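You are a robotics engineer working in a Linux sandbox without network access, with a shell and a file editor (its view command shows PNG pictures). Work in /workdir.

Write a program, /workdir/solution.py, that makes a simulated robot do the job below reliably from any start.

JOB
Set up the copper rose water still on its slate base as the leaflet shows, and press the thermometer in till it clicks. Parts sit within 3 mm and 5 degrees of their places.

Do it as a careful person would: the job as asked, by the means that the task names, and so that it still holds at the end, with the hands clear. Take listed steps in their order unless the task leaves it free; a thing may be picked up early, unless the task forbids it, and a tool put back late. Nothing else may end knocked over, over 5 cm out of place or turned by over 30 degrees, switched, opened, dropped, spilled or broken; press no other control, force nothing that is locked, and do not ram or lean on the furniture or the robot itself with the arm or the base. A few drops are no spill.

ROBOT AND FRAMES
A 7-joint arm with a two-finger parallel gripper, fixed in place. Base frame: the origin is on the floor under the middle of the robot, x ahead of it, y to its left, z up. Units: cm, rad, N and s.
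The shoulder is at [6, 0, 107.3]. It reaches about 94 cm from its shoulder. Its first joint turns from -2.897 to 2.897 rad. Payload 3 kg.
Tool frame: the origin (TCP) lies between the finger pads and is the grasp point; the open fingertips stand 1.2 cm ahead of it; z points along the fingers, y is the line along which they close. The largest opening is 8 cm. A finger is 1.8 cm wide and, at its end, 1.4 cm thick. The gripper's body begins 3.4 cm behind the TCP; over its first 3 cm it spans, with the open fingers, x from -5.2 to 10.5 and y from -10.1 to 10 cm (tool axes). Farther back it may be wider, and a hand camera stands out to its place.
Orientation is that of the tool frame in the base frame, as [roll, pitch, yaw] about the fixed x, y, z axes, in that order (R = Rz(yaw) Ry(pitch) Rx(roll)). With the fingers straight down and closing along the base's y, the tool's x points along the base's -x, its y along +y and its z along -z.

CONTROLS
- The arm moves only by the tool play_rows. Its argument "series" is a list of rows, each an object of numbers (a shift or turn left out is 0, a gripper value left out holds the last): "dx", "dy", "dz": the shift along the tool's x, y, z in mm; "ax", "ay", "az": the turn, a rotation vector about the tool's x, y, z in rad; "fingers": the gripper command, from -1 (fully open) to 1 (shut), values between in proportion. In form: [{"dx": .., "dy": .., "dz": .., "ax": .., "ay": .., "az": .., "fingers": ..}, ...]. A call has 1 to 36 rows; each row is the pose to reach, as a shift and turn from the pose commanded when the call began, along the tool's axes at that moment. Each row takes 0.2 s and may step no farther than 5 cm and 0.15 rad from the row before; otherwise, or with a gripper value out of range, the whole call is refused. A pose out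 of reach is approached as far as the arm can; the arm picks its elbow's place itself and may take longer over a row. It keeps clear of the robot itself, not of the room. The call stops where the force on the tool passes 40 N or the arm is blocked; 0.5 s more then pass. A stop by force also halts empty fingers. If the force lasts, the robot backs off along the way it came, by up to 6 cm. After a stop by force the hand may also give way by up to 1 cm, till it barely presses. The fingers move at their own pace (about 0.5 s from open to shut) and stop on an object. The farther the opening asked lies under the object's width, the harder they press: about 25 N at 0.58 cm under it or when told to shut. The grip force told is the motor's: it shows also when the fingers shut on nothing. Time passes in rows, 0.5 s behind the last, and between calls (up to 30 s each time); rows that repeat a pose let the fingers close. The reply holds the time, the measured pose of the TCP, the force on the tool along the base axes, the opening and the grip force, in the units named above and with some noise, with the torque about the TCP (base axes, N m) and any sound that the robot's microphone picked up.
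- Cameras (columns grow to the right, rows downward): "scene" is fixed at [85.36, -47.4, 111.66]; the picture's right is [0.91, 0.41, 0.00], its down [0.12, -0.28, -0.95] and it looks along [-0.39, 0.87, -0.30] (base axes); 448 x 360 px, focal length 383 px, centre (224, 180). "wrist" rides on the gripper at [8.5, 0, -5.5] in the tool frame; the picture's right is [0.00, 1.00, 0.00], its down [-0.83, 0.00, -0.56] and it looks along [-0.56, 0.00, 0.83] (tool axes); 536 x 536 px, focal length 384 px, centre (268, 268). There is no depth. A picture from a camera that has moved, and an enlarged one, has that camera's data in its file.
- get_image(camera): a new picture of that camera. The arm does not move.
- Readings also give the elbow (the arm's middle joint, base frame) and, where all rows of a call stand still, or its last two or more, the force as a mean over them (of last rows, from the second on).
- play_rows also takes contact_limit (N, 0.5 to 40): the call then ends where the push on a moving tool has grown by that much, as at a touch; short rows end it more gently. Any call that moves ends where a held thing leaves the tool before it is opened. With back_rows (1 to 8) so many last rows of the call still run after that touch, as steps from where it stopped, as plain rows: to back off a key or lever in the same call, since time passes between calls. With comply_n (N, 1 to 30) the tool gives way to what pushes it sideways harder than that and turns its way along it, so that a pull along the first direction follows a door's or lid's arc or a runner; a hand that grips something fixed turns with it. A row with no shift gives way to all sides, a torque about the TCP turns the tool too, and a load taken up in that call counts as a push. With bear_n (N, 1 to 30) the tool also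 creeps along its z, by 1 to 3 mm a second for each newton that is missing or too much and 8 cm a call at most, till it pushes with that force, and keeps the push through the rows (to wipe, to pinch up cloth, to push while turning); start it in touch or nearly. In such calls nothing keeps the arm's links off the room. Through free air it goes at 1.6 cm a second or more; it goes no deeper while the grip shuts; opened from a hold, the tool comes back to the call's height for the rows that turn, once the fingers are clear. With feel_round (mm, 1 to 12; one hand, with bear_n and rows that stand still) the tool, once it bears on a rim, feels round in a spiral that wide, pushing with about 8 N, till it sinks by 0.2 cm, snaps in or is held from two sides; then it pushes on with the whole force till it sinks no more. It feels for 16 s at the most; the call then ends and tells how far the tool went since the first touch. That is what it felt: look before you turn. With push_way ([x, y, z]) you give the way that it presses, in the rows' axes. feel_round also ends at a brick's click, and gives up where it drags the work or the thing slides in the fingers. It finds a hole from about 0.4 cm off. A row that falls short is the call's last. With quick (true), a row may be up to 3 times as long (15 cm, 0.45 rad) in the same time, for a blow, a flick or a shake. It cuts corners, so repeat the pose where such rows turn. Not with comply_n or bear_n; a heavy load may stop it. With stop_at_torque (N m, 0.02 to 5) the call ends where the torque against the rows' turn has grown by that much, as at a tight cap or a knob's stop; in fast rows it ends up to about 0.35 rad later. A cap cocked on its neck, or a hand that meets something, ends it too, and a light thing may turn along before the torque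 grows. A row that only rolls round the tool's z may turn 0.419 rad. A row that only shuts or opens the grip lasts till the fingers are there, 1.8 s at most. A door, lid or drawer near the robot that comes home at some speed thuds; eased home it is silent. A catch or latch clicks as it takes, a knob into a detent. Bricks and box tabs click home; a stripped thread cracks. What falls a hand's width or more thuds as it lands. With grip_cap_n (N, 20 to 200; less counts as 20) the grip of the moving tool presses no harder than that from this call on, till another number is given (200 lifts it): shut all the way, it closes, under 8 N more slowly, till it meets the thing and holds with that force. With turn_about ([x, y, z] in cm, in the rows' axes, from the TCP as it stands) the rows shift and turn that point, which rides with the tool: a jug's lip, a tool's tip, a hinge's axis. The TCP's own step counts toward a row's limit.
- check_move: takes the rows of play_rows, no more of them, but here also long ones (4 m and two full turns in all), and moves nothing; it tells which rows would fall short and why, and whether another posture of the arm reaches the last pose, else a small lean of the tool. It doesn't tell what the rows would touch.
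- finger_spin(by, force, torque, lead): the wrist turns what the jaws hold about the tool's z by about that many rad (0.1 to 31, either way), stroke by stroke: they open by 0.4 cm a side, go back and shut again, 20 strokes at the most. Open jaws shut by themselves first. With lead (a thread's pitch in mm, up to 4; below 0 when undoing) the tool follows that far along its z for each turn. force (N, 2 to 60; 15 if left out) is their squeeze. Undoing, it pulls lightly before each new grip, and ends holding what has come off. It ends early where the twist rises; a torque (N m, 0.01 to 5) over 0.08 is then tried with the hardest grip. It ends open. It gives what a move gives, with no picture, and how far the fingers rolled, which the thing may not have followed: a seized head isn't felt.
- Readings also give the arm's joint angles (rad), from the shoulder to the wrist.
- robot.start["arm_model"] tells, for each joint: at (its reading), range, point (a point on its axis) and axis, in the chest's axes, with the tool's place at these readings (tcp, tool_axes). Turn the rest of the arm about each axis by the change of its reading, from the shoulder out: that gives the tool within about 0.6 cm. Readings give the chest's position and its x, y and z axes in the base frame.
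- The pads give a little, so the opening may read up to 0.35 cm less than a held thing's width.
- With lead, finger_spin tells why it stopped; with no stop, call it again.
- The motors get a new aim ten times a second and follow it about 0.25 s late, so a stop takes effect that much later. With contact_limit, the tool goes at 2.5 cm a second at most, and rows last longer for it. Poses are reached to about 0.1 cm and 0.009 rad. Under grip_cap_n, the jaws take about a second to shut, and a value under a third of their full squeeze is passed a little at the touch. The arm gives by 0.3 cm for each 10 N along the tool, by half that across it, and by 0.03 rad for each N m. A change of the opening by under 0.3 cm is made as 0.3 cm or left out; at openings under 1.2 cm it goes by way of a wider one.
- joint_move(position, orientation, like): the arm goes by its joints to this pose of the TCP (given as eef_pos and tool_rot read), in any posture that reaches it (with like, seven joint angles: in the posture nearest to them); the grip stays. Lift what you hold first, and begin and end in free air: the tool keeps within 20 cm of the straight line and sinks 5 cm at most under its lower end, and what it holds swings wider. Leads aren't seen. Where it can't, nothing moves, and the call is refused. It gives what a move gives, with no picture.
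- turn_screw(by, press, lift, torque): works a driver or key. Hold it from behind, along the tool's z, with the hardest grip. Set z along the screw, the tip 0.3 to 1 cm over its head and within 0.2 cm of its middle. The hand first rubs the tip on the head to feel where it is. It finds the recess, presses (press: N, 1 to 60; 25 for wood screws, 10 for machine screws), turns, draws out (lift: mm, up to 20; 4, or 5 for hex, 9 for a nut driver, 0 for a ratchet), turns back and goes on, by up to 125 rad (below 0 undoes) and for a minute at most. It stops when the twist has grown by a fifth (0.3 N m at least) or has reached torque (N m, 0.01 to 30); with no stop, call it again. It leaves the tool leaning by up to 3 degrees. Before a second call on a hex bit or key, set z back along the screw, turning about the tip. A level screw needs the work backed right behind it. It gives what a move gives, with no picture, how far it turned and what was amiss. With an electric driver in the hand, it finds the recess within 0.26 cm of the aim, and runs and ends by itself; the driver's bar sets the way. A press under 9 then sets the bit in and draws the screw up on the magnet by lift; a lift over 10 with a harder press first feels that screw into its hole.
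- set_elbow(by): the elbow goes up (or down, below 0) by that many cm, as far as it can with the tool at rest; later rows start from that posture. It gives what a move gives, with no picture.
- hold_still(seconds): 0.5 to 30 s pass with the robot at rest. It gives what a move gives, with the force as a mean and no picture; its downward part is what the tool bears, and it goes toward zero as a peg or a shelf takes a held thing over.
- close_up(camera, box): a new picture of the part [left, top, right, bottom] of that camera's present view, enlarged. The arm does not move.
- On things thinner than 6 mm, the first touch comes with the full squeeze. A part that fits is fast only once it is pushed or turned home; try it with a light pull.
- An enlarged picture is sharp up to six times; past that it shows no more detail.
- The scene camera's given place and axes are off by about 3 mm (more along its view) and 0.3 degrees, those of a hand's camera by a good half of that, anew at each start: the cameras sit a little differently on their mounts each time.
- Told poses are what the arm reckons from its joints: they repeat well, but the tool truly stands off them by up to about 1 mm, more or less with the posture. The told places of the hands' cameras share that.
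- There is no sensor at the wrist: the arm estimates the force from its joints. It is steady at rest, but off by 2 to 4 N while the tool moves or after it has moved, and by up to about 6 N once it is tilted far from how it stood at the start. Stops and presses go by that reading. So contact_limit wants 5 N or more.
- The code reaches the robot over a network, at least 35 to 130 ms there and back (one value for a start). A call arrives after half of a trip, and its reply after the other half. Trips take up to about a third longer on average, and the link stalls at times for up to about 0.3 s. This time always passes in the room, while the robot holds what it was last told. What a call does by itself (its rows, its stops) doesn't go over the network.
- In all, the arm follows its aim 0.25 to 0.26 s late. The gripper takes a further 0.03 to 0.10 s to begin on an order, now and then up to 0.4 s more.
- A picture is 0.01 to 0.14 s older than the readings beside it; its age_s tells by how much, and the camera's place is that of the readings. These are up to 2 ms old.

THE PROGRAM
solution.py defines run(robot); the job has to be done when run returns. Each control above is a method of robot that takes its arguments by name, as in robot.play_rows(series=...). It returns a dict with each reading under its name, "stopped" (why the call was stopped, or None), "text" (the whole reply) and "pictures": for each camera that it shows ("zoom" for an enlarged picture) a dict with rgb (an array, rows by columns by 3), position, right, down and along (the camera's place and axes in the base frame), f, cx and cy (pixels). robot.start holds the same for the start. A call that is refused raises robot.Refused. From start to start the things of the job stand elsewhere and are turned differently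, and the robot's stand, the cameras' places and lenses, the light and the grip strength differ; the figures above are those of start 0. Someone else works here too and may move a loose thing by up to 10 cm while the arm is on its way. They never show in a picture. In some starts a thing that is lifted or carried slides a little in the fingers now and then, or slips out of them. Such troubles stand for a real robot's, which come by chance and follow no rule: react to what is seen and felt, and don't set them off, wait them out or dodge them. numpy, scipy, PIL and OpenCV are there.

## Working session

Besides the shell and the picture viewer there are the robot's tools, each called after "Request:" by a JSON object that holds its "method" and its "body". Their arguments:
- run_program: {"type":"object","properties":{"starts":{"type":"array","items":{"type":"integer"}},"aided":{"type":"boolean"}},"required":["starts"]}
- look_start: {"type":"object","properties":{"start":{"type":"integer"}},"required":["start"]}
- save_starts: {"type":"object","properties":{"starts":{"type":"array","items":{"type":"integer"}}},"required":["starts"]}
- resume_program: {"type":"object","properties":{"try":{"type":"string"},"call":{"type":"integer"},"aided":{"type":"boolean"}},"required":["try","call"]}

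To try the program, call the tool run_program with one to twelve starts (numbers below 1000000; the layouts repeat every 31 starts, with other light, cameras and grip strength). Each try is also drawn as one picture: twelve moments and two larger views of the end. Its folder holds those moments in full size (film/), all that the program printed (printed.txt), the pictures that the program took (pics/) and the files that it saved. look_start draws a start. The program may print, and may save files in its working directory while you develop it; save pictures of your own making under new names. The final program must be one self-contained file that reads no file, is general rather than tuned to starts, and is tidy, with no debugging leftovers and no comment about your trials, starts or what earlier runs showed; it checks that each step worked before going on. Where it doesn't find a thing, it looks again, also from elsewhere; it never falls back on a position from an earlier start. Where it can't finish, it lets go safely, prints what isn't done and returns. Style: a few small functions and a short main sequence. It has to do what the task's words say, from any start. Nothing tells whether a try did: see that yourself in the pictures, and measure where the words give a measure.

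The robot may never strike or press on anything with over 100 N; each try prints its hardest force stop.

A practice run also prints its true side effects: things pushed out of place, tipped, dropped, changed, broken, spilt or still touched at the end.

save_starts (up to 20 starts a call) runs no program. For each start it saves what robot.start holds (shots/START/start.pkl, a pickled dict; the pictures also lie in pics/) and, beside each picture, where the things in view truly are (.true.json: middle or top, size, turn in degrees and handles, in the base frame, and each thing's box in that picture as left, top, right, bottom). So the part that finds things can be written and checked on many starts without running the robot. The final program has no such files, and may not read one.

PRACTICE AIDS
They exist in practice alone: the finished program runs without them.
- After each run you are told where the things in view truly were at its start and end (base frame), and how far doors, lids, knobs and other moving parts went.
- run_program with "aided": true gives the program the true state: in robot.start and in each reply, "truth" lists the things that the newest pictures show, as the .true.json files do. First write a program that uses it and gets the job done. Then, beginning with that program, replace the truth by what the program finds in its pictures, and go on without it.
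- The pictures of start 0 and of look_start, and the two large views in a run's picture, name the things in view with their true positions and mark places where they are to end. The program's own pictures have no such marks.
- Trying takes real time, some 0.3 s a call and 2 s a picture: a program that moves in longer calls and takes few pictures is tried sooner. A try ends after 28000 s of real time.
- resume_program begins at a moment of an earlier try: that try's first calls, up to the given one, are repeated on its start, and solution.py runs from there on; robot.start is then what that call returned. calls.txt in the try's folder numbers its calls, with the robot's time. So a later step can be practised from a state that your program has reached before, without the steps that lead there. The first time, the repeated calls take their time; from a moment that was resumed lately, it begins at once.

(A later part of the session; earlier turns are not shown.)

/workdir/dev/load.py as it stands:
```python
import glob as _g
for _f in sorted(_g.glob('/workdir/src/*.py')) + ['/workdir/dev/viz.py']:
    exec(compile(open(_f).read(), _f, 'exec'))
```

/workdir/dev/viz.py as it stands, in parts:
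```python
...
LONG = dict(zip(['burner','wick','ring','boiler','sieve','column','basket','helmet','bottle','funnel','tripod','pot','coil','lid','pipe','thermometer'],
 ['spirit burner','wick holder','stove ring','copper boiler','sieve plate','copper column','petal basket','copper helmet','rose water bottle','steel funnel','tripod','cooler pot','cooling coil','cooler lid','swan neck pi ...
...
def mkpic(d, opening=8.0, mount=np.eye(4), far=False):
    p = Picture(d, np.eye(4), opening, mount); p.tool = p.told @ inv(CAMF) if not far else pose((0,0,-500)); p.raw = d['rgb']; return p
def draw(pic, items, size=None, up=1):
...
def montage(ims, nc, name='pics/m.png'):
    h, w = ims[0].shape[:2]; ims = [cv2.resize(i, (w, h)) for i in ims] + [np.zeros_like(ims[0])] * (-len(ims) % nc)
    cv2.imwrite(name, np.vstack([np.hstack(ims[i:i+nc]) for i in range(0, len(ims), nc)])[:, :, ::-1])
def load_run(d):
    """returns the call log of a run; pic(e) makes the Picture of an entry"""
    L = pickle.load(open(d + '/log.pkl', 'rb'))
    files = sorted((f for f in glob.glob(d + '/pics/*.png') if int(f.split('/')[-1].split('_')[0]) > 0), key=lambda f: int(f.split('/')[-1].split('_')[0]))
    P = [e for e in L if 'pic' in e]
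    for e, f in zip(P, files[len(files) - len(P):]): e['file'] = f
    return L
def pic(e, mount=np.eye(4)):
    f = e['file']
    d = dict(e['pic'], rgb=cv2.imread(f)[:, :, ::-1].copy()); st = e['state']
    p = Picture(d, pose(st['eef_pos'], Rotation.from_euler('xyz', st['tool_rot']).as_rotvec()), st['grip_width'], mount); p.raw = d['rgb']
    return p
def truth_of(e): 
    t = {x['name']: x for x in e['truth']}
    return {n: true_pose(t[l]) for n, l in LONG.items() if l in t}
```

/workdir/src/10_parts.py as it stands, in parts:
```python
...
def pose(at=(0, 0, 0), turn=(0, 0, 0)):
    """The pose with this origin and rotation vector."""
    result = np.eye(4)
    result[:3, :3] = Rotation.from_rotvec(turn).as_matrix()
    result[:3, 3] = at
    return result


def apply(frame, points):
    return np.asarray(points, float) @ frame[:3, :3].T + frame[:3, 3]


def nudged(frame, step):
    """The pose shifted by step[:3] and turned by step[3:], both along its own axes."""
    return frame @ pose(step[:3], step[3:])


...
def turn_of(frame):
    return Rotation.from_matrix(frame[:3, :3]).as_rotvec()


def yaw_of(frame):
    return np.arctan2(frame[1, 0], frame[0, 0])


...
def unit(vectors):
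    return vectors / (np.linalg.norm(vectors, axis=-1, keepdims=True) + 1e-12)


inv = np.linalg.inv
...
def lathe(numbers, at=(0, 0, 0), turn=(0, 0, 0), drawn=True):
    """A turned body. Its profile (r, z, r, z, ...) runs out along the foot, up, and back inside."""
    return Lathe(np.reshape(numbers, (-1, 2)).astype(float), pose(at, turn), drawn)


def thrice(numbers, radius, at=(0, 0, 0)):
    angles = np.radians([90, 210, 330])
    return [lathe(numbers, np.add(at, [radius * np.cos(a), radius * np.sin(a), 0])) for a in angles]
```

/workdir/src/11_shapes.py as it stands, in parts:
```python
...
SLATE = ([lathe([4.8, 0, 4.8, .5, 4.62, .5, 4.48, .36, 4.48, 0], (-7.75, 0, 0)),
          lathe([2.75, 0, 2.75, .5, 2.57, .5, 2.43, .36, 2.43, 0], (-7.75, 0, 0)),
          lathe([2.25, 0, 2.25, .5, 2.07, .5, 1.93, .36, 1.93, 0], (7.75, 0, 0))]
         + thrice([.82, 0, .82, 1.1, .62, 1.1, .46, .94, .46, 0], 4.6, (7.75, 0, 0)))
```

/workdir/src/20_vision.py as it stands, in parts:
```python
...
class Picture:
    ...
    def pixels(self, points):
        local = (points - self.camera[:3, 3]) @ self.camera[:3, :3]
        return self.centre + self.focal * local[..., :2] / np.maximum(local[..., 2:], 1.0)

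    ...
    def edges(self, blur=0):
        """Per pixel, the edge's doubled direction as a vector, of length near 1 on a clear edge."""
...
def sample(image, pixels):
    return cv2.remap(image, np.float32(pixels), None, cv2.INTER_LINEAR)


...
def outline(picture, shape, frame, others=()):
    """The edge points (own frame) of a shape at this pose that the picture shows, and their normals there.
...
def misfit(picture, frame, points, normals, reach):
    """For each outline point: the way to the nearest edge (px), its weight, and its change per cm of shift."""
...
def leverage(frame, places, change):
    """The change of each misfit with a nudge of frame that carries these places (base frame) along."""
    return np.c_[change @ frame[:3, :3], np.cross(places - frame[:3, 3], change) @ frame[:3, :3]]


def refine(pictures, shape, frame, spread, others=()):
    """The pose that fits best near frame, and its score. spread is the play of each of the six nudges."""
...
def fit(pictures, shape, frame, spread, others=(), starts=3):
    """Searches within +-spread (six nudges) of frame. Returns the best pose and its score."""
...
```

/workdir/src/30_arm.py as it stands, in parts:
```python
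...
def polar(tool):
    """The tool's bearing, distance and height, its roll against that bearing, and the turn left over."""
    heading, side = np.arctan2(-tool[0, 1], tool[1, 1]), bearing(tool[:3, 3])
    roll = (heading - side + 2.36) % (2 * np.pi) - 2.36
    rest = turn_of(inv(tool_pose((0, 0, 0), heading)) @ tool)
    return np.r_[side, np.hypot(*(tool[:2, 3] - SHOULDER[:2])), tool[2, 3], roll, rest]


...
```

View /workdir/pics/m.png

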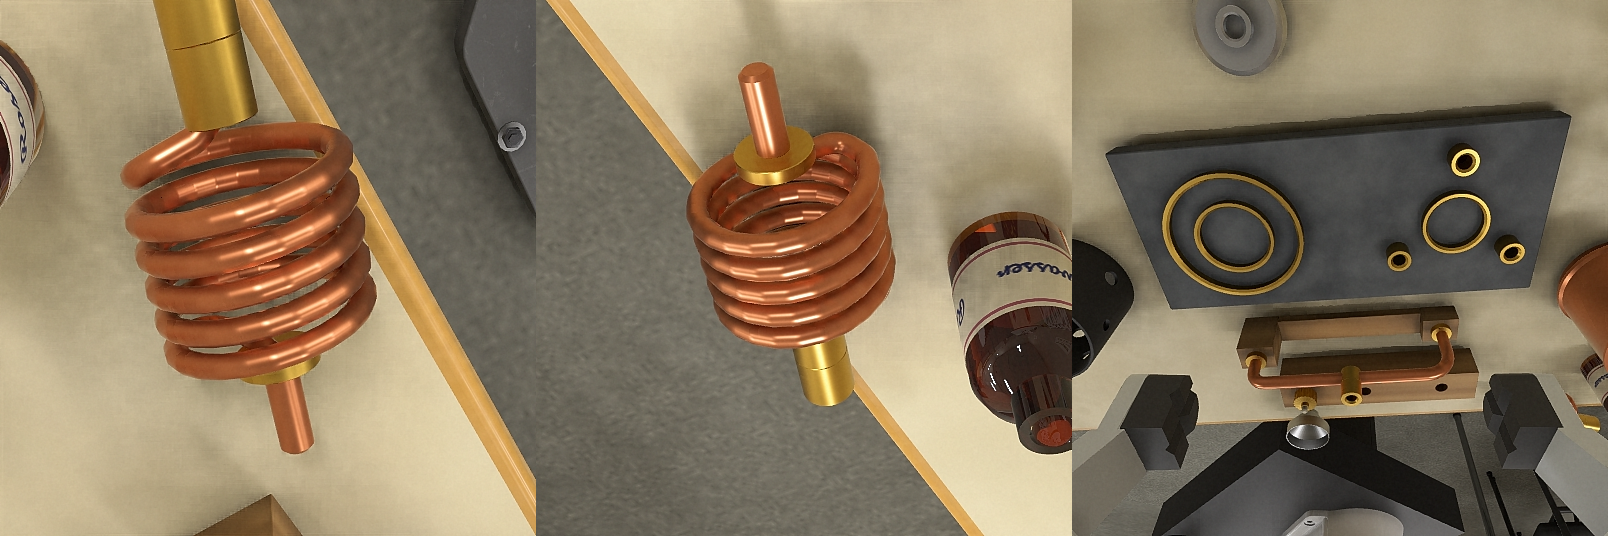

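```bash
cd /workdir && cat > dev/bundle.py <<'E'
exec(open('/workdir/dev/load.py').read())
def param_rows(shape, points, change_local):
    """Jacobian wrt tied profile values; returns dict key->column"""
    cols = {}
    best = np.full(len(points), 1e9); info = [None] * len(points)
    for bi, b in enumerate(shape):
        if not b.drawn: continue
        q = apply(inv(b.frame), points); rz = np.c_[np.hypot(q[:, 0], q[:, 1]), q[:, 2]]
        for k in range(len(b.profile) - 1):
            a, d = b.profile[k], b.profile[k + 1] - b.profile[k]
            s = np.clip((rz - a) @ d / (d @ d), 0, 1); e = np.linalg.norm(a + s[:, None] * d - rz, axis=1)
            for i in np.flatnonzero(e < best - 1e-9): best[i] = e[i]; info[i] = (bi, k, s[i], q[i])
    for i, (bi, k, s, q) in enumerate(info):
        b = shape[bi]; g = change_local[i] @ b.frame[:3, :3]; gr = g[:2] @ unit(q[:2])
        for kk, w in ((k, 1 - s), (k + 1, s)):
            if w < 1e-6: continue
            for key, v in zip(b.keys[kk], (gr, g[2])):
                if key: cols.setdefault(key, np.zeros(len(points)))[i] += w * v
        for key, d in b.fkeys.items(): cols.setdefault(key, np.zeros(len(points)))[i] += change_local[i] @ d
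    return cols
class B:
    def __init__(s, l, group):
        s.profile, s.frame, s.drawn = l.profile.copy(), l.frame.copy(), l.drawn
        s.keys = [(('r', group, round(r, 3)) if r > 0 else None, ('z', group, round(z, 3)) if z != 0 else None) for r, z in l.profile]; s.fkeys = {}
def bundle(shape, views, mounts, free_mount, reaches=(6,5,4,3,3,2,2), sig=0.1, verbose=True):
    """views: list of dict(pic, run, obj) ; obj = dict(frame, spread, others)"""
    objs = list({id(v['obj']): v['obj'] for v in views}.values()); total = {}
    for reach in reaches:
        blocks = []
        for v in views:
            p, o = v['pic'], v['obj']; p.camera = p.told @ mounts.get(v['run'], np.eye(4))
            P, N = outline(p, shape, o['frame'], o.get('others', ()))
            if not len(P): continue
            way, w, ch = misfit(p, o['frame'], P, N, reach); X = apply(o['frame'], P)
            cols = {k: c * sig for k, c in param_rows(shape, P, ch @ o['frame'][:3, :3]).items()}
            for j, c in enumerate((leverage(o['frame'], X, ch) * o['spread']).T): cols[('o', id(o), j)] = c
            if free_mount:
                for j, c in enumerate((-leverage(p.camera, X, ch) * MS).T): cols[('m', v['run'], j)] = c
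            for j in range(3): cols[('v', id(v), j)] = ch[:, j] * v.get('play', 0.02)
            blocks.append((cols, way, w)); v['rms'] = np.sqrt((w * way ** 2).sum() / w.sum()); v['w'] = w.mean()
        keys = list({k: 0 for c, _, _ in blocks for k in c}); ix = {k: i for i, k in enumerate(keys)}
        A = np.eye(len(keys)); b = -np.array([total.get(k, 0) if k[0] != 'v' else 0 for k in keys], float)
        for cols, way, w in blocks:
            I = [ix[k] for k in cols]; J = np.array(list(cols.values())).T
            A[np.ix_(I, I)] += 0.5 * (J.T * w) @ J; b[I] += 0.5 * (J.T * w) @ way
        x = dict(zip(keys, np.linalg.solve(A, b))); sd = dict(zip(keys, np.sqrt(np.diag(inv(A)))))
        for k in x: total[k] = total.get(k, 0) + x[k]
        for o in objs: o['frame'] = nudged(o['frame'], np.array([x.get(('o', id(o), j), 0) for j in range(6)]) * o['spread'])
        if free_mount:
            for r in mounts: mounts[r] = nudged(mounts[r], np.array([x.get(('m', r, j), 0) for j in range(6)]) * MS)
        for l in shape:
            for k, ks in enumerate(l.keys):
                for j in (0, 1): l.profile[k, j] += sig * x.get(ks[j], 0)
            for key, d in l.fkeys.items(): l.frame[:3, 3] += sig * x.get(key, 0) * np.array(d)
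        for v in views:
            v['off'] = np.array([x.get(('v', id(v), j), 0) for j in range(3)]) * v.get('play', 0.02)
            v['pic'].told = pose(-v['off']) @ v['pic'].told; v['tot'] = v.get('tot', 0) + v['off']
            for j in range(3): total[('v', id(v), j)] = 0
    return sd
MS = np.array([.2, .2, .2, .004, .004, .004])
def show(shape, sd, sig=0.1):
    seen = set()
    for l in shape:
        s = ' '.join('(%.2f%s %.2f%s)' % (r, '?' * (sd.get(k[0], 1) * sig > .012 and r > 0), z, '?' * (sd.get(k[1], 1) * sig > .012 and z != 0)) for (r, z), k in zip(l.profile, l.keys))
        print('   ', s if s not in seen else 'same', l.frame[:3, 3] if l.frame[:3, 3].any() else ''); seen.add(s)
E
sed -i 's/def __init__(s, l, group):/def __init__(s, l, group=0):/' dev/bundle.py
cat > /tmp/t3.py <<'E'
exec(open('/workdir/dev/bundle.py').read())
S=[B(l,g) for l,g in zip(SLATE,[0,1,2,3,3,3])]
for l in S:
    l.fkeys={('x',): [np.sign(l.frame[0,3]),0,0]}
for l,a in zip(S[3:],np.radians([90,210,330])): l.fkeys[('R',)]=[np.cos(a),np.sin(a),0]
views=[];mounts={}
for run in ('runs/008_start26','runs/008_start23'):
    L=load_run(run); E=[e for e in L if 'pic' in e and e['tag']=='slate']
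    P=truth_of(E[0])['pipe']; P[2,3]=74
    pics=[pic(e) for e in E]
    F,s=fit(pics[:4],SLATE,P@pose((0,10,1.6)),[2,2,.5,0,0,.05])
    o=dict(frame=F,spread=np.array([1,1,1,0,0,.05]),P=P); mounts[run]=np.eye(4)
    views+=[dict(pic=p,run=run,obj=o,play=.001) for p in pics]
for it in range(2):
    sd=bundle(S,views,mounts,True,reaches=(8,8,6,6,4,3,3,2,2),sig=.2)
show(S,sd,.2)
for r,m in mounts.items(): print(r,m[:3,3],turn_of(m))
for v in (views[0],views[-1]): G=inv(v['obj']['P'])@v['obj']['frame']; print(G[:3,3],yaw_of(G))
print([(round(float(v['rms']),2),round(float(v['w']),2)) for v in views])
montage([draw(v['pic'],[(S,v['obj']['frame'])]) for v in (views[7],views[11],views[-1])],3)
E
python3 /tmp/t3.py
```

```text
Traceback (most recent call last):
  File "/tmp/t3.py", line 16, in <module>
    show(S,sd,.2)
    ~~~~^^^^^^^^^
  File "<string>", line 64, in show
  File "<string>", line 64, in <genexpr>
TypeError: can't multiply sequence by non-int of type 'numpy.bool'
```

View /workdir/pics/m.png

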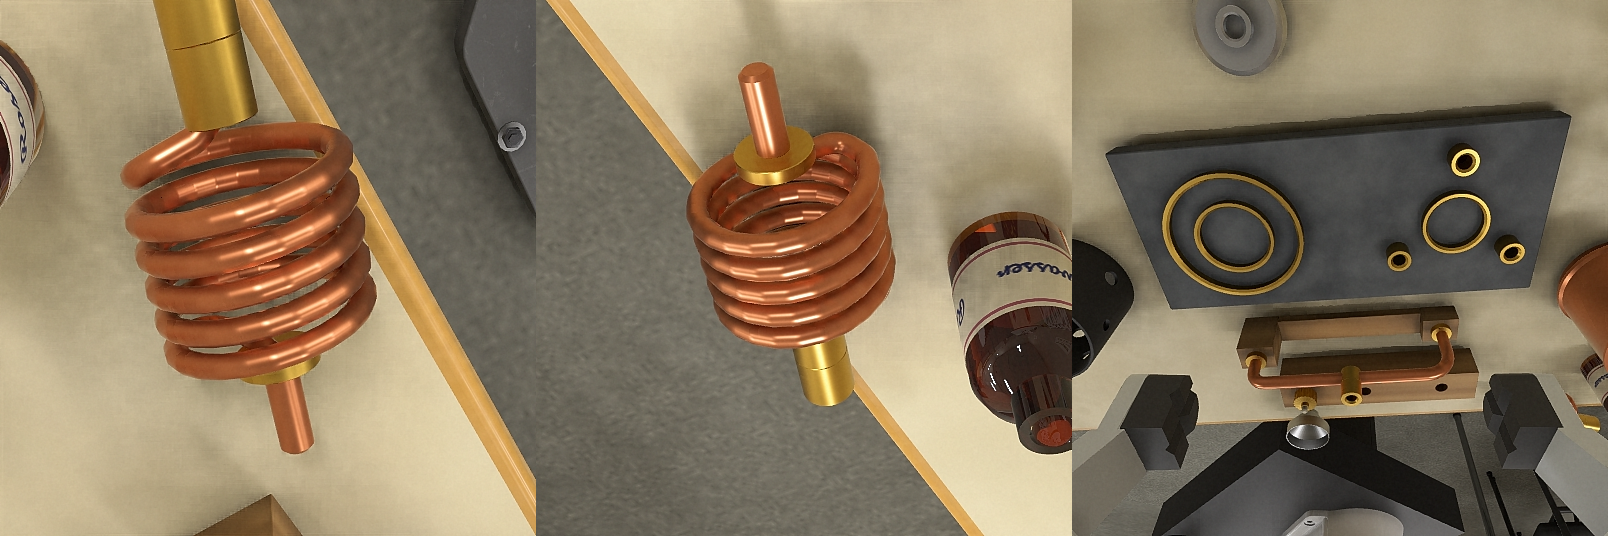

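```bash
cd /workdir && sed -i "s/'?' \* (sd/'?' * bool(sd/g" dev/bundle.py && python3 /tmp/t3.py
```

```text
    (4.89 0.00) (4.89 0.26) (4.62 0.26) (4.57 -0.04) (4.57 0.00) [-7.75  0.    0.  ]
    (2.79 0.00) (2.79 0.16) (2.57 0.16) (2.43 -0.65?) (2.43 0.00) [-7.75  0.    0.  ]
    (2.29 0.00) (2.29 0.27) (2.07 0.27) (2.01 -0.03?) (2.01 0.00) [7.75 0.   0.  ]
    (0.85 0.00) (0.85 0.84) (0.47 0.84) (0.47 0.93?) (0.47 0.00) [7.75  4.546 0.   ]
    same [ 3.813 -2.273  0.   ]
    same [11.687 -2.273  0.   ]
runs/008_start26 [ 0.007 -0.119 -0.104] [-0.002 -0.001  0.002]
runs/008_start23 [ 0.028 -0.208  0.006] [ 0.     0.    -0.001]
[ 0.275 10.439  2.12 ] 0.00025855685942592025
[ 0.268 10.496  2.099] -0.00020432562296248332
[(0.46, 0.64), (0.39, 0.73), (0.41, 0.71), (0.39, 0.72), (0.42, 0.71), (0.4, 0.73), (0.48, 0.66), (0.4, 0.7), (0.39, 0.72), (0.43, 0.69), (0.44, 0.59), (0.48, 0.56), (0.52, 0.54), (0.46, 0.63), (0.44, 0.66), (0.49, 0.63), (0.43, 0.67), (0.46, 0.66), (0.44, 0.69), (0.5, 0.63), (0.43, 0.67), (0.42, 0.69), (0.43, 0.67), (0.46, 0.57), (0.51, 0.52), (0.49, 0.56)]
```

```bash
cd /workdir && cat > /tmp/t4.py <<'E'
exec(open('/workdir/dev/bundle.py').read())
run='runs/008_start26'
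L=load_run(run); E=[e for e in L if 'pic' in e and e['tag']=='slate']
P=truth_of(E[0])['pipe']; P[2,3]=74
m=pose([ 0.007,-0.119,-0.104],[-0.002,-0.001,0.002])
F=P@pose((.275,10.44,1.87))
ims=[]
for e in (E[7],E[10]):
    p=pic(e,m); a=draw(p,[(SLATE,F)],up=2); b=cv2.resize(p.raw,None,fx=2,fy=2,interpolation=cv2.INTER_CUBIC)
    a[:,:536]=b[:,:536]; ims.append(a[100:900])
montage(ims,2)
E
python3 /tmp/t4.py
```

```text
(no output)
```

View /workdir/pics/m.png

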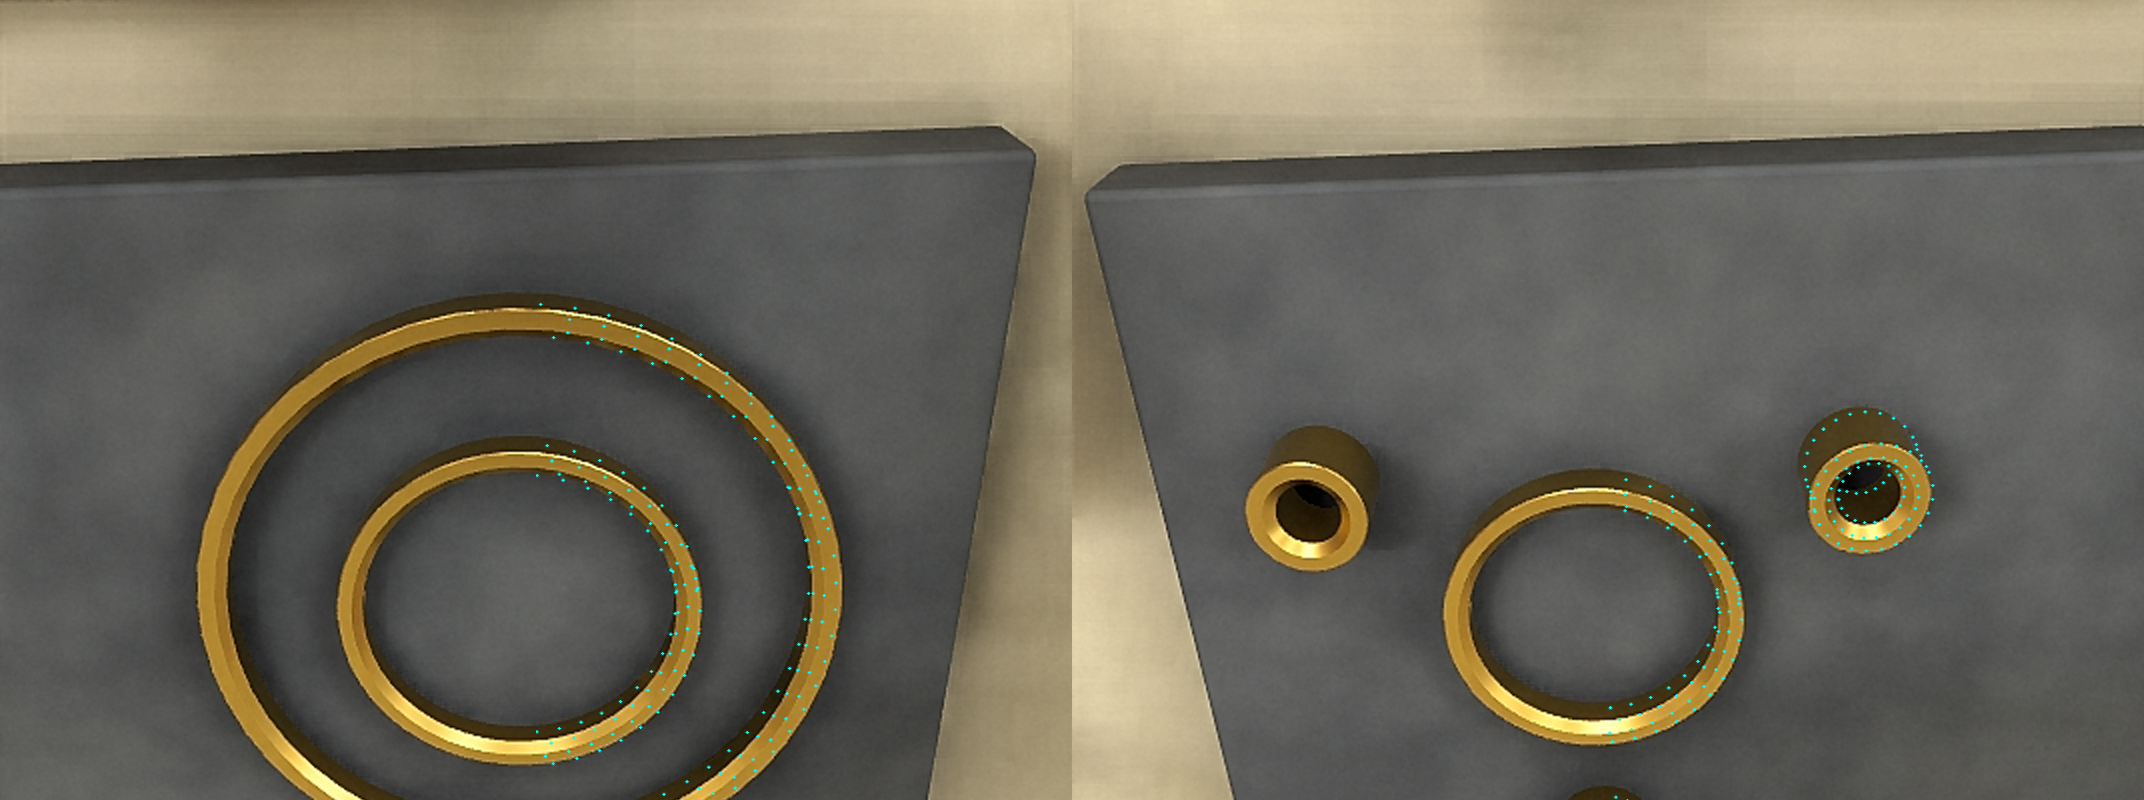

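```bash
cd /workdir && cat > /tmp/t3.py <<'E'
exec(open('/workdir/dev/bundle.py').read())
SL=([lathe([4.9, 0, 4.9, .6, 4.7, .6, 4.5, .4, 4.5, 0], (-7.75, 0, 0)),
          lathe([2.8, 0, 2.8, .5, 2.6, .5, 2.43, .35, 2.43, 0], (-7.75, 0, 0)),
          lathe([2.3, 0, 2.3, .6, 2.1, .6, 1.93, .4, 1.93, 0], (7.75, 0, 0))]
         + thrice([.85, 0, .85, 1.2, .65, 1.2, .46, 1.0, .46, 0], 4.55, (7.75, 0, 0)))
S=[B(l,g) for l,g in zip(SL,[0,1,2,3,3,3])]
for l in S: l.fkeys={('x',): [np.sign(l.frame[0,3]),0,0]}
for l,a in zip(S[3:],np.radians([90,210,330])): l.fkeys[('R',)]=[np.cos(a),np.sin(a),0]
views=[];mounts={'runs/008_start26':pose([ 0.007,-0.119,-0.104],[-0.002,-0.001,0.002]),'runs/008_start23':pose([0.028,-0.208,0.006],[0,0,-.001])}
for run in mounts:
    L=load_run(run); E=[e for e in L if 'pic' in e and e['tag']=='slate']
    P=truth_of(E[0])['pipe']; P[2,3]=74
    pics=[pic(e,mounts[run]) for e in E]
    F,s=fit(pics[:4],SL,P@pose((.27,10.46,1.8)),[.3,.3,.3,0,0,.01]); print(s)
    o=dict(frame=F,spread=np.array([1,1,1,0,0,.05]),P=P)
    views+=[dict(pic=p,run=run,obj=o,play=.001) for p in pics]
sd=bundle(S,views,mounts,True,reaches=(3,3,3,2,2,2,2,2),sig=.05)
show(S,sd,.05)
for r,m in mounts.items(): print(r,m[:3,3],turn_of(m)*1000)
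for v in (views[0],views[-1]): G=inv(v['obj']['P'])@v['obj']['frame']; print(G[:3,3],yaw_of(G))
print([(round(float(v['rms']),2),round(float(v['w']),2)) for v in views])
for v in views:
    G,s=refine([v['pic']],S,v['obj']['frame'],np.array([1,1,1,0,0,0])); H,_=refine([v['pic']],S,v['obj']['frame'],np.array([1,1,0,0,0,0]))
    print((G-v['obj']['frame'])[:3,3]*10,(H-v['obj']['frame'])[:2,3]*10,round(s,2), np.round(polar(v['pic'].tool)[[1,2,3,5]],1))
pickle.dump(mounts,open('dev/mounts.pkl','wb'))
E
python3 /tmp/t3.py
```

```text
0.6506725417748324
0.6465675478343762
    (4.90 0.00) (4.90 0.69) (4.62 0.69) (4.50 0.27?) (4.50 0.00) [-7.752  0.     0.   ]
    (2.79 0.00) (2.79 0.59) (2.58 0.59) (2.45 0.27?) (2.45 0.00) [-7.752  0.     0.   ]
    (2.29 0.00) (2.29 0.70) (2.07 0.70) (1.94 0.35?) (1.94 0.00) [7.752 0.    0.   ]
    (0.84 0.00) (0.84 1.30) (0.61 1.30) (0.46 1.08?) (0.46 0.00) [7.752 4.553 0.   ]
    same [ 3.809 -2.276  0.   ]
    same [11.695 -2.276  0.   ]
runs/008_start26 [ 0.002 -0.081 -0.156] [-1.311 -0.422  2.4  ]
runs/008_start23 [ 0.027 -0.151 -0.055] [ 1.529  0.296 -0.57 ]
[ 0.276 10.443  1.725] 0.0001801004095656578
[ 0.266 10.498  1.72 ] -0.00028179564050078137
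[(0.37, 0.72), (0.37, 0.76), (0.36, 0.75), (0.31, 0.81), (0.47, 0.65), (0.49, 0.65), (0.52, 0.61), (0.37, 0.73), (0.35, 0.77), (0.37, 0.75), (0.39, 0.73), (0.41, 0.72), (0.39, 0.74), (0.39, 0.7), (0.4, 0.71), (0.43, 0.68), (0.33, 0.77), (0.51, 0.61), (0.55, 0.59), (0.57, 0.56), (0.41, 0.69), (0.37, 0.74), (0.37, 0.74), (0.44, 0.68), (0.44, 0.68), (0.41, 0.71)]
[ 0.046  0.256 -0.172] [-0.018  0.201] 0.64 [47.2 94.3 -0.   0. ]
[-0.125 -0.07   0.006] [-0.122 -0.071] 0.69 [52.3 94.4 -1.7  0. ]
[-0.185 -0.031 -0.243] [-0.122 -0.092] 0.67 [52.3 94.3  1.7 -0. ]
[0.103 0.189 0.226] [0.031 0.114] 0.7 [56.9 94.3  3.1  0. ]
[ 0.111 -0.173  0.171] [ 0.129 -0.171] 0.69 [ 44.1 105.6   3.1   0.6]
[0.023 0.01  0.355] [0.011 0.019] 0.7 [ 52.2 106.6   1.6   0.3]
[ 0.127 -0.272  0.321] [ 0.178 -0.254] 0.67 [ 50.7 106.7  -0.    0.3]
[ 0.056  0.041 -0.16 ] [-0.007 -0.015] 0.73 [50.9 88.2 -0.2  0. ]
[-0.004  0.051 -0.138] [0.034 0.004] 0.76 [52.3 88.1  1.4  0. ]
[0.078 0.085 0.252] [-0.002  0.014] 0.74 [53.9 88.2  3.   0. ]
[ 0.052  0.085 -0.254] [-0.044 -0.011] 0.71 [51.3 88.2  0.2  0. ]
[ 0.022  0.114 -0.004] [0.023 0.113] 0.73 [53.2 88.2  1.7  0. ]
[ 0.084 -0.024  0.154] [ 0.026 -0.077] 0.76 [54.5 88.1  3.2  0. ]
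[-0.089  0.186 -0.218] [-0.166  0.112] 0.65 [47.2 94.3  0.   0. ]
[0.024 0.183 0.237] [0.063 0.141] 0.69 [52.3 94.3 -1.7  0. ]
[-0.072  0.303 -0.46 ] [0.021 0.197] 0.68 [52.3 94.3  1.7  0. ]
[ 0.005 -0.03  -0.126] [0.041 0.017] 0.69 [57.  94.3  3.1 -0. ]
[ 0.297 -0.297  0.176] [ 0.312 -0.297] 0.7 [ 44.1 105.6   3.1   0.6]
[0.321 0.081 0.721] [0.3   0.123] 0.72 [ 52.1 106.6   1.6   0.3]
[ 0.365 -0.333  0.765] [ 0.473 -0.292] 0.68 [ 50.7 106.6   0.    0.3]
[ 0.099 -0.08  -0.083] [ 0.066 -0.107] 0.73 [50.9 88.1 -0.2 -0. ]
[-0.039  0.002  0.031] [-0.051  0.013] 0.76 [52.2 88.1  1.4  0. ]
[-0.015  0.042  0.107] [-0.046  0.011] 0.73 [54.  88.1  3.  -0. ]
[-0.081 -0.131  0.031] [-0.068 -0.122] 0.7 [51.5 88.2  0.2 -0. ]
[-0.13   0.058 -0.007] [-0.13   0.055] 0.73 [53.2 88.1  1.7  0. ]
[0.111 0.032 0.066] [0.087 0.012] 0.74 [54.4 88.1  3.2  0. ]
```

```bash
cd /workdir
cat > src/11_shapes.py <<'E'
SHAPES = {
    "burner": [lathe([0, 0, 2.28, 0, 2.35, .07, 2.35, 2.3, 2.05, 2.6, .9, 2.6, .9, 3.2, .66, 3.2, .56, 3.1, .56, 2.5, 0, 2.5])],
    "wick": [lathe([0, 0, .46, 0, .46, .56, 1.02, .56, 1.02, 1.6, .33, 1.6, .33, 1.95, .26, 1.95, .26, 2.42, 0, 2.42])],
    "ring": [lathe([4.1, 0, 4.4, 0, 4.4, 6.6, 4.22, 6.6, 4.1, 6.48, 4.1, 0])],
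    "boiler": [lathe([0, 0, 4.0, 0, 4.0, .6, 4.5, .6, 4.8, 1.6, 4.79, 3.6, 4.4, 4.7, 3.6, 5.5, 2.75, 5.9, 2.75, 7.6, 2.65, 7.6, 2.53, 7.48, 2.53, 6.1, 2.05, 6.1, 2.05, 5.8, 0, 5.8])],
    "sieve": [lathe([0, 0, 2.45, 0, 2.45, .2, .55, .2, .55, 1.7, .45, 1.8, 0, 1.8])],
    "column": [lathe([2.15, 0, 2.43, 0, 2.43, 1.0, 2.8, 1.0, 2.8, 1.4, 2.72, 1.5, 2.72, 5.75, 2.85, 5.75, 2.85, 6.2, 2.68, 6.2, 2.55, 6.07, 2.55, 1.3, 2.15, 1.3, 2.15, 0])],
    "basket": [lathe([0, 0, 2.35, 0, 2.45, .1, 2.45, 3.2, 2.36, 3.2, 2.36, 2.9]), lathe([2.35, 3.0, .55, 3.0], drawn=False), lathe([.55, 3.3, .55, 5.5, .45, 5.6, 0, 5.6])],
    "helmet": [lathe([0, 0, 2.45, 0, 2.45, 1.0, 2.85, 1.0, 3.4, 1.7, 3.6, 2.3, 3.41, 3.1, 2.6, 3.85, .9, 4.75, .9, 6.2, .63, 6.2, .48, 6.05, .48, 4.0])],
    "bottle": [lathe([0, 0, 1.85, 0, 1.85, 1.4]), lathe([1.85, 1.4, 1.85, 4.25]), lathe([1.85, 4.25, 1.85, 4.9, 1.6, 5.4, .93, 5.7, .93, 6.8, .6, 6.8, .55, 5.8])],
    "funnel": [lathe([0, 0, .46, 0, .46, 1.5, .93, 1.5, .93, 1.8, 2.1, 3.1, 2.1, 4.1, 2.0, 4.1, 2.0, 3.11, .33, 1.6, .33, 0])],
    "tripod": [lathe([3.6, 10.4, 4.0, 10.4, 4.0, 12.4, 3.73, 12.4, 3.6, 12.27, 3.6, 10.4])] + thrice([0, 0, .37, 0, .37, 11.9, .28, 12.0, 0, 12.0], 4.55),
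    "pot": [lathe([.5, 0, 3.47, 0, 3.47, 1.0, 3.95, 1.0, 3.95, 1.4, 3.8, 1.6, 3.8, 7.3, 4.0, 7.5, 4.0, 7.8, 3.78, 7.8, 3.65, 7.67, 3.65, .5, 1.0, .5, 1.0, 1.01, .75, 1.01, .5, .75, .5, 0])],
    "coil": [lathe([0, 0, .41, 0, .41, 2.3, 1.05, 2.3, 1.05, 2.65, 0, 2.65]), lathe([2.3, 3.3, 2.65, 3.7, 2.65, 7.0, 2.3, 7.4, 1.95, 7.0, 1.95, 3.7, 2.3, 3.3]), lathe([0, 8.6, .8, 8.6, .8, 11.4, .63, 11.4, .5, 11.27, .5, 10.0])],
    "lid": [lathe([.93, 0, 3.56, 0, 3.56, .65, 4.0, .65, 4.0, .85, 1.2, .85, 1.2, 2.2, .93, 2.2, .93, 0])],
    "pipe": [lathe([0, 2.2, .4, 2.2, .4, 3.4, .85, 3.4, .85, 3.85, .5, 3.85, .5, 4.6], (-7.75, 0, 0)),
             lathe([0, 0, .4, 0, .4, 1.2, .85, 1.2, .85, 1.65, .5, 1.65, .5, 4.6], (7.75, 0, 0)),
             lathe([.5, -6.4, .5, 6.4], (0, 0, 5.9), (0, np.pi / 2, 0)),
             lathe([0, 5.2, .78, 5.2, .78, 7.7, .55, 7.7, .42, 7.57, .42, 6.5])],
    "thermometer": [lathe([0, 0, .33, 0, .33, 1.1, .7, 1.1, .7, 1.5, 1.5, 1.5, 1.5, 2.58, 1.4, 2.7, 0, 2.7])],
}
SLATE = ([lathe([4.9, 0, 4.9, .6, 4.62, .6, 4.5, .48, 4.5, 0], (-7.75, 0, 0)),
          lathe([2.8, 0, 2.8, .5, 2.57, .5, 2.45, .38, 2.45, 0], (-7.75, 0, 0)),
          lathe([2.3, 0, 2.3, .6, 2.07, .6, 1.95, .48, 1.95, 0], (7.75, 0, 0))]
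         + thrice([.85, 0, .85, 1.2, .61, 1.2, .46, 1.05, .46, 0], 4.55, (7.75, 0, 0)))

E
cat > dev/rz.py <<'E'
exec(open('/workdir/dev/bundle.py').read())
mounts=pickle.load(open('dev/mounts.pkl','rb'))
Ls={r:load_run(r) for r in mounts}
o5,t5=pickle.load(open('runs/005_start18/out.pkl','rb')); o7=pickle.load(open('runs/007_start18/out.pkl','rb'))
def get_views(n):
    views=[]
    for r,L in Ls.items():
        E=[e for e in L if 'pic' in e and e['tag']==n]; F=truth_of(E[0])[n]
        if n=='coil' and '26' in r: continue
        if F[2,3]<74.05: F[2,3]=74
        pics=[pic(e,mounts[r]) for e in E]
        yaw=.03 if n in('pipe','tripod') else 0
        F,s=fit(pics,SHAPES[n],F,[.15,.15,0,0,0,yaw])
        o=dict(frame=F,spread=np.array([.2,.2,.01 if n not in('wick','pipe') else .04,0,0,yaw]))
        views+=[dict(pic=p,run=r,obj=o,play=.01) for p in pics]
    return views
def side_views(n):
    if n=='boiler': return []
    d=o7[LONG[n]]; out=[]
    for z,p,R in d['shots']:
        T=np.eye(4); T[:3,:3]=R; T[:3,3]=p
        F=T@pose((0,d['off'],d['gz']),(0,np.pi,0))
        if n=='pipe': F=max((F@pose(turn=(0,0,a))@pose((-.9,0,0)) for a in (0,np.pi)),key=lambda G:fit([mkpic(z,far=True)],SHAPES[n],G,[.7,.7,.7,.03,.03,.03])[1])
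        if n=='tripod': F=max((F@pose(turn=(0,0,a)) for a in (0,np.pi)),key=lambda G:fit([mkpic(z,far=True)],SHAPES[n],G,[.7,.7,.7,.03,.03,.03])[1])
        P=mkpic(z,far=True); P.tool=T; P.opening=1
        F,s=fit([P],SHAPES[n],F,[.5,.5,.5,.02,.02,.02 if n in('pipe','tripod') else 0],starts=6)
        out.append(dict(pic=P,run='scene',obj=dict(frame=F,spread=np.array([.3,.3,.3,.01,.01,.01]))))
    return out
if __name__=='__main__':
    tiles=[]
    for n in SHAPES:
        if n=='pipe': continue
        views=get_views(n); h=max(b.profile[:,1].max() for b in SHAPES[n])+.3; w=max(b.profile[:,0].max() for b in SHAPES[n])+.3
        z0=max(0,h-8.2); k=70
        r,z=np.meshgrid(np.arange(0,w,1/k),np.arange(h,z0-.1,-1/k)); acc=0
        for v in views:
            p,F=v['pic'],v['obj']['frame']
            for a in np.linspace(0,2*np.pi,40,endpoint=False):
                u=p.pixels(apply(F,np.dstack([r*np.cos(a),r*np.sin(a),z]))); t=unit(p.pixels(apply(F,np.dstack([r*np.cos(a)-.01*np.sin(a),r*np.sin(a)+.01*np.cos(a),z])))-u)
                e=sample(p.edges(),u); acc=acc+(e[...,0]*(t[...,1]**2-t[...,0]**2)-e[...,1]*2*t[...,0]*t[...,1]).clip(0)**3
        im=cv2.cvtColor((np.clip(acc/np.percentile(acc,99.9),0,1)**1.5*255).astype(np.uint8),cv2.COLOR_GRAY2RGB)
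        for g in np.arange(0,13,1): 
            cv2.line(im,(0,int((h-g)*k)),(8,int((h-g)*k)),(0,255,0)); cv2.line(im,(int(g*k),0),(int(g*k),8),(0,255,0))
        for b in SHAPES[n]:
            if np.abs(b.frame[:3,3]).max()>0: continue
            for rr,zz in b.profile: cv2.circle(im,(int(rr*k*16),int((h-zz)*k*16)),20,(255,0,0),-1,cv2.LINE_AA,4)
        cv2.putText(im,n,(12,25),0,.5,(0,255,255)); T=np.zeros((590,im.shape[1]+4,3),np.uint8); T[:im.shape[0],:im.shape[1]]=im[:590]; tiles.append(T)
    rows=[np.hstack(tiles[:8]),np.hstack(tiles[8:])]; W=max(x.shape[1] for x in rows)
    cv2.imwrite('pics/m.png',np.vstack([np.pad(x,((0,0),(0,W-x.shape[1]),(0,0))) for x in rows])[:,:,::-1]); print('ok')
E
time python3 dev/rz.py
```

```text
ok
real	0m41.396s
user	0m44.674s
sys	0m0.824s
```

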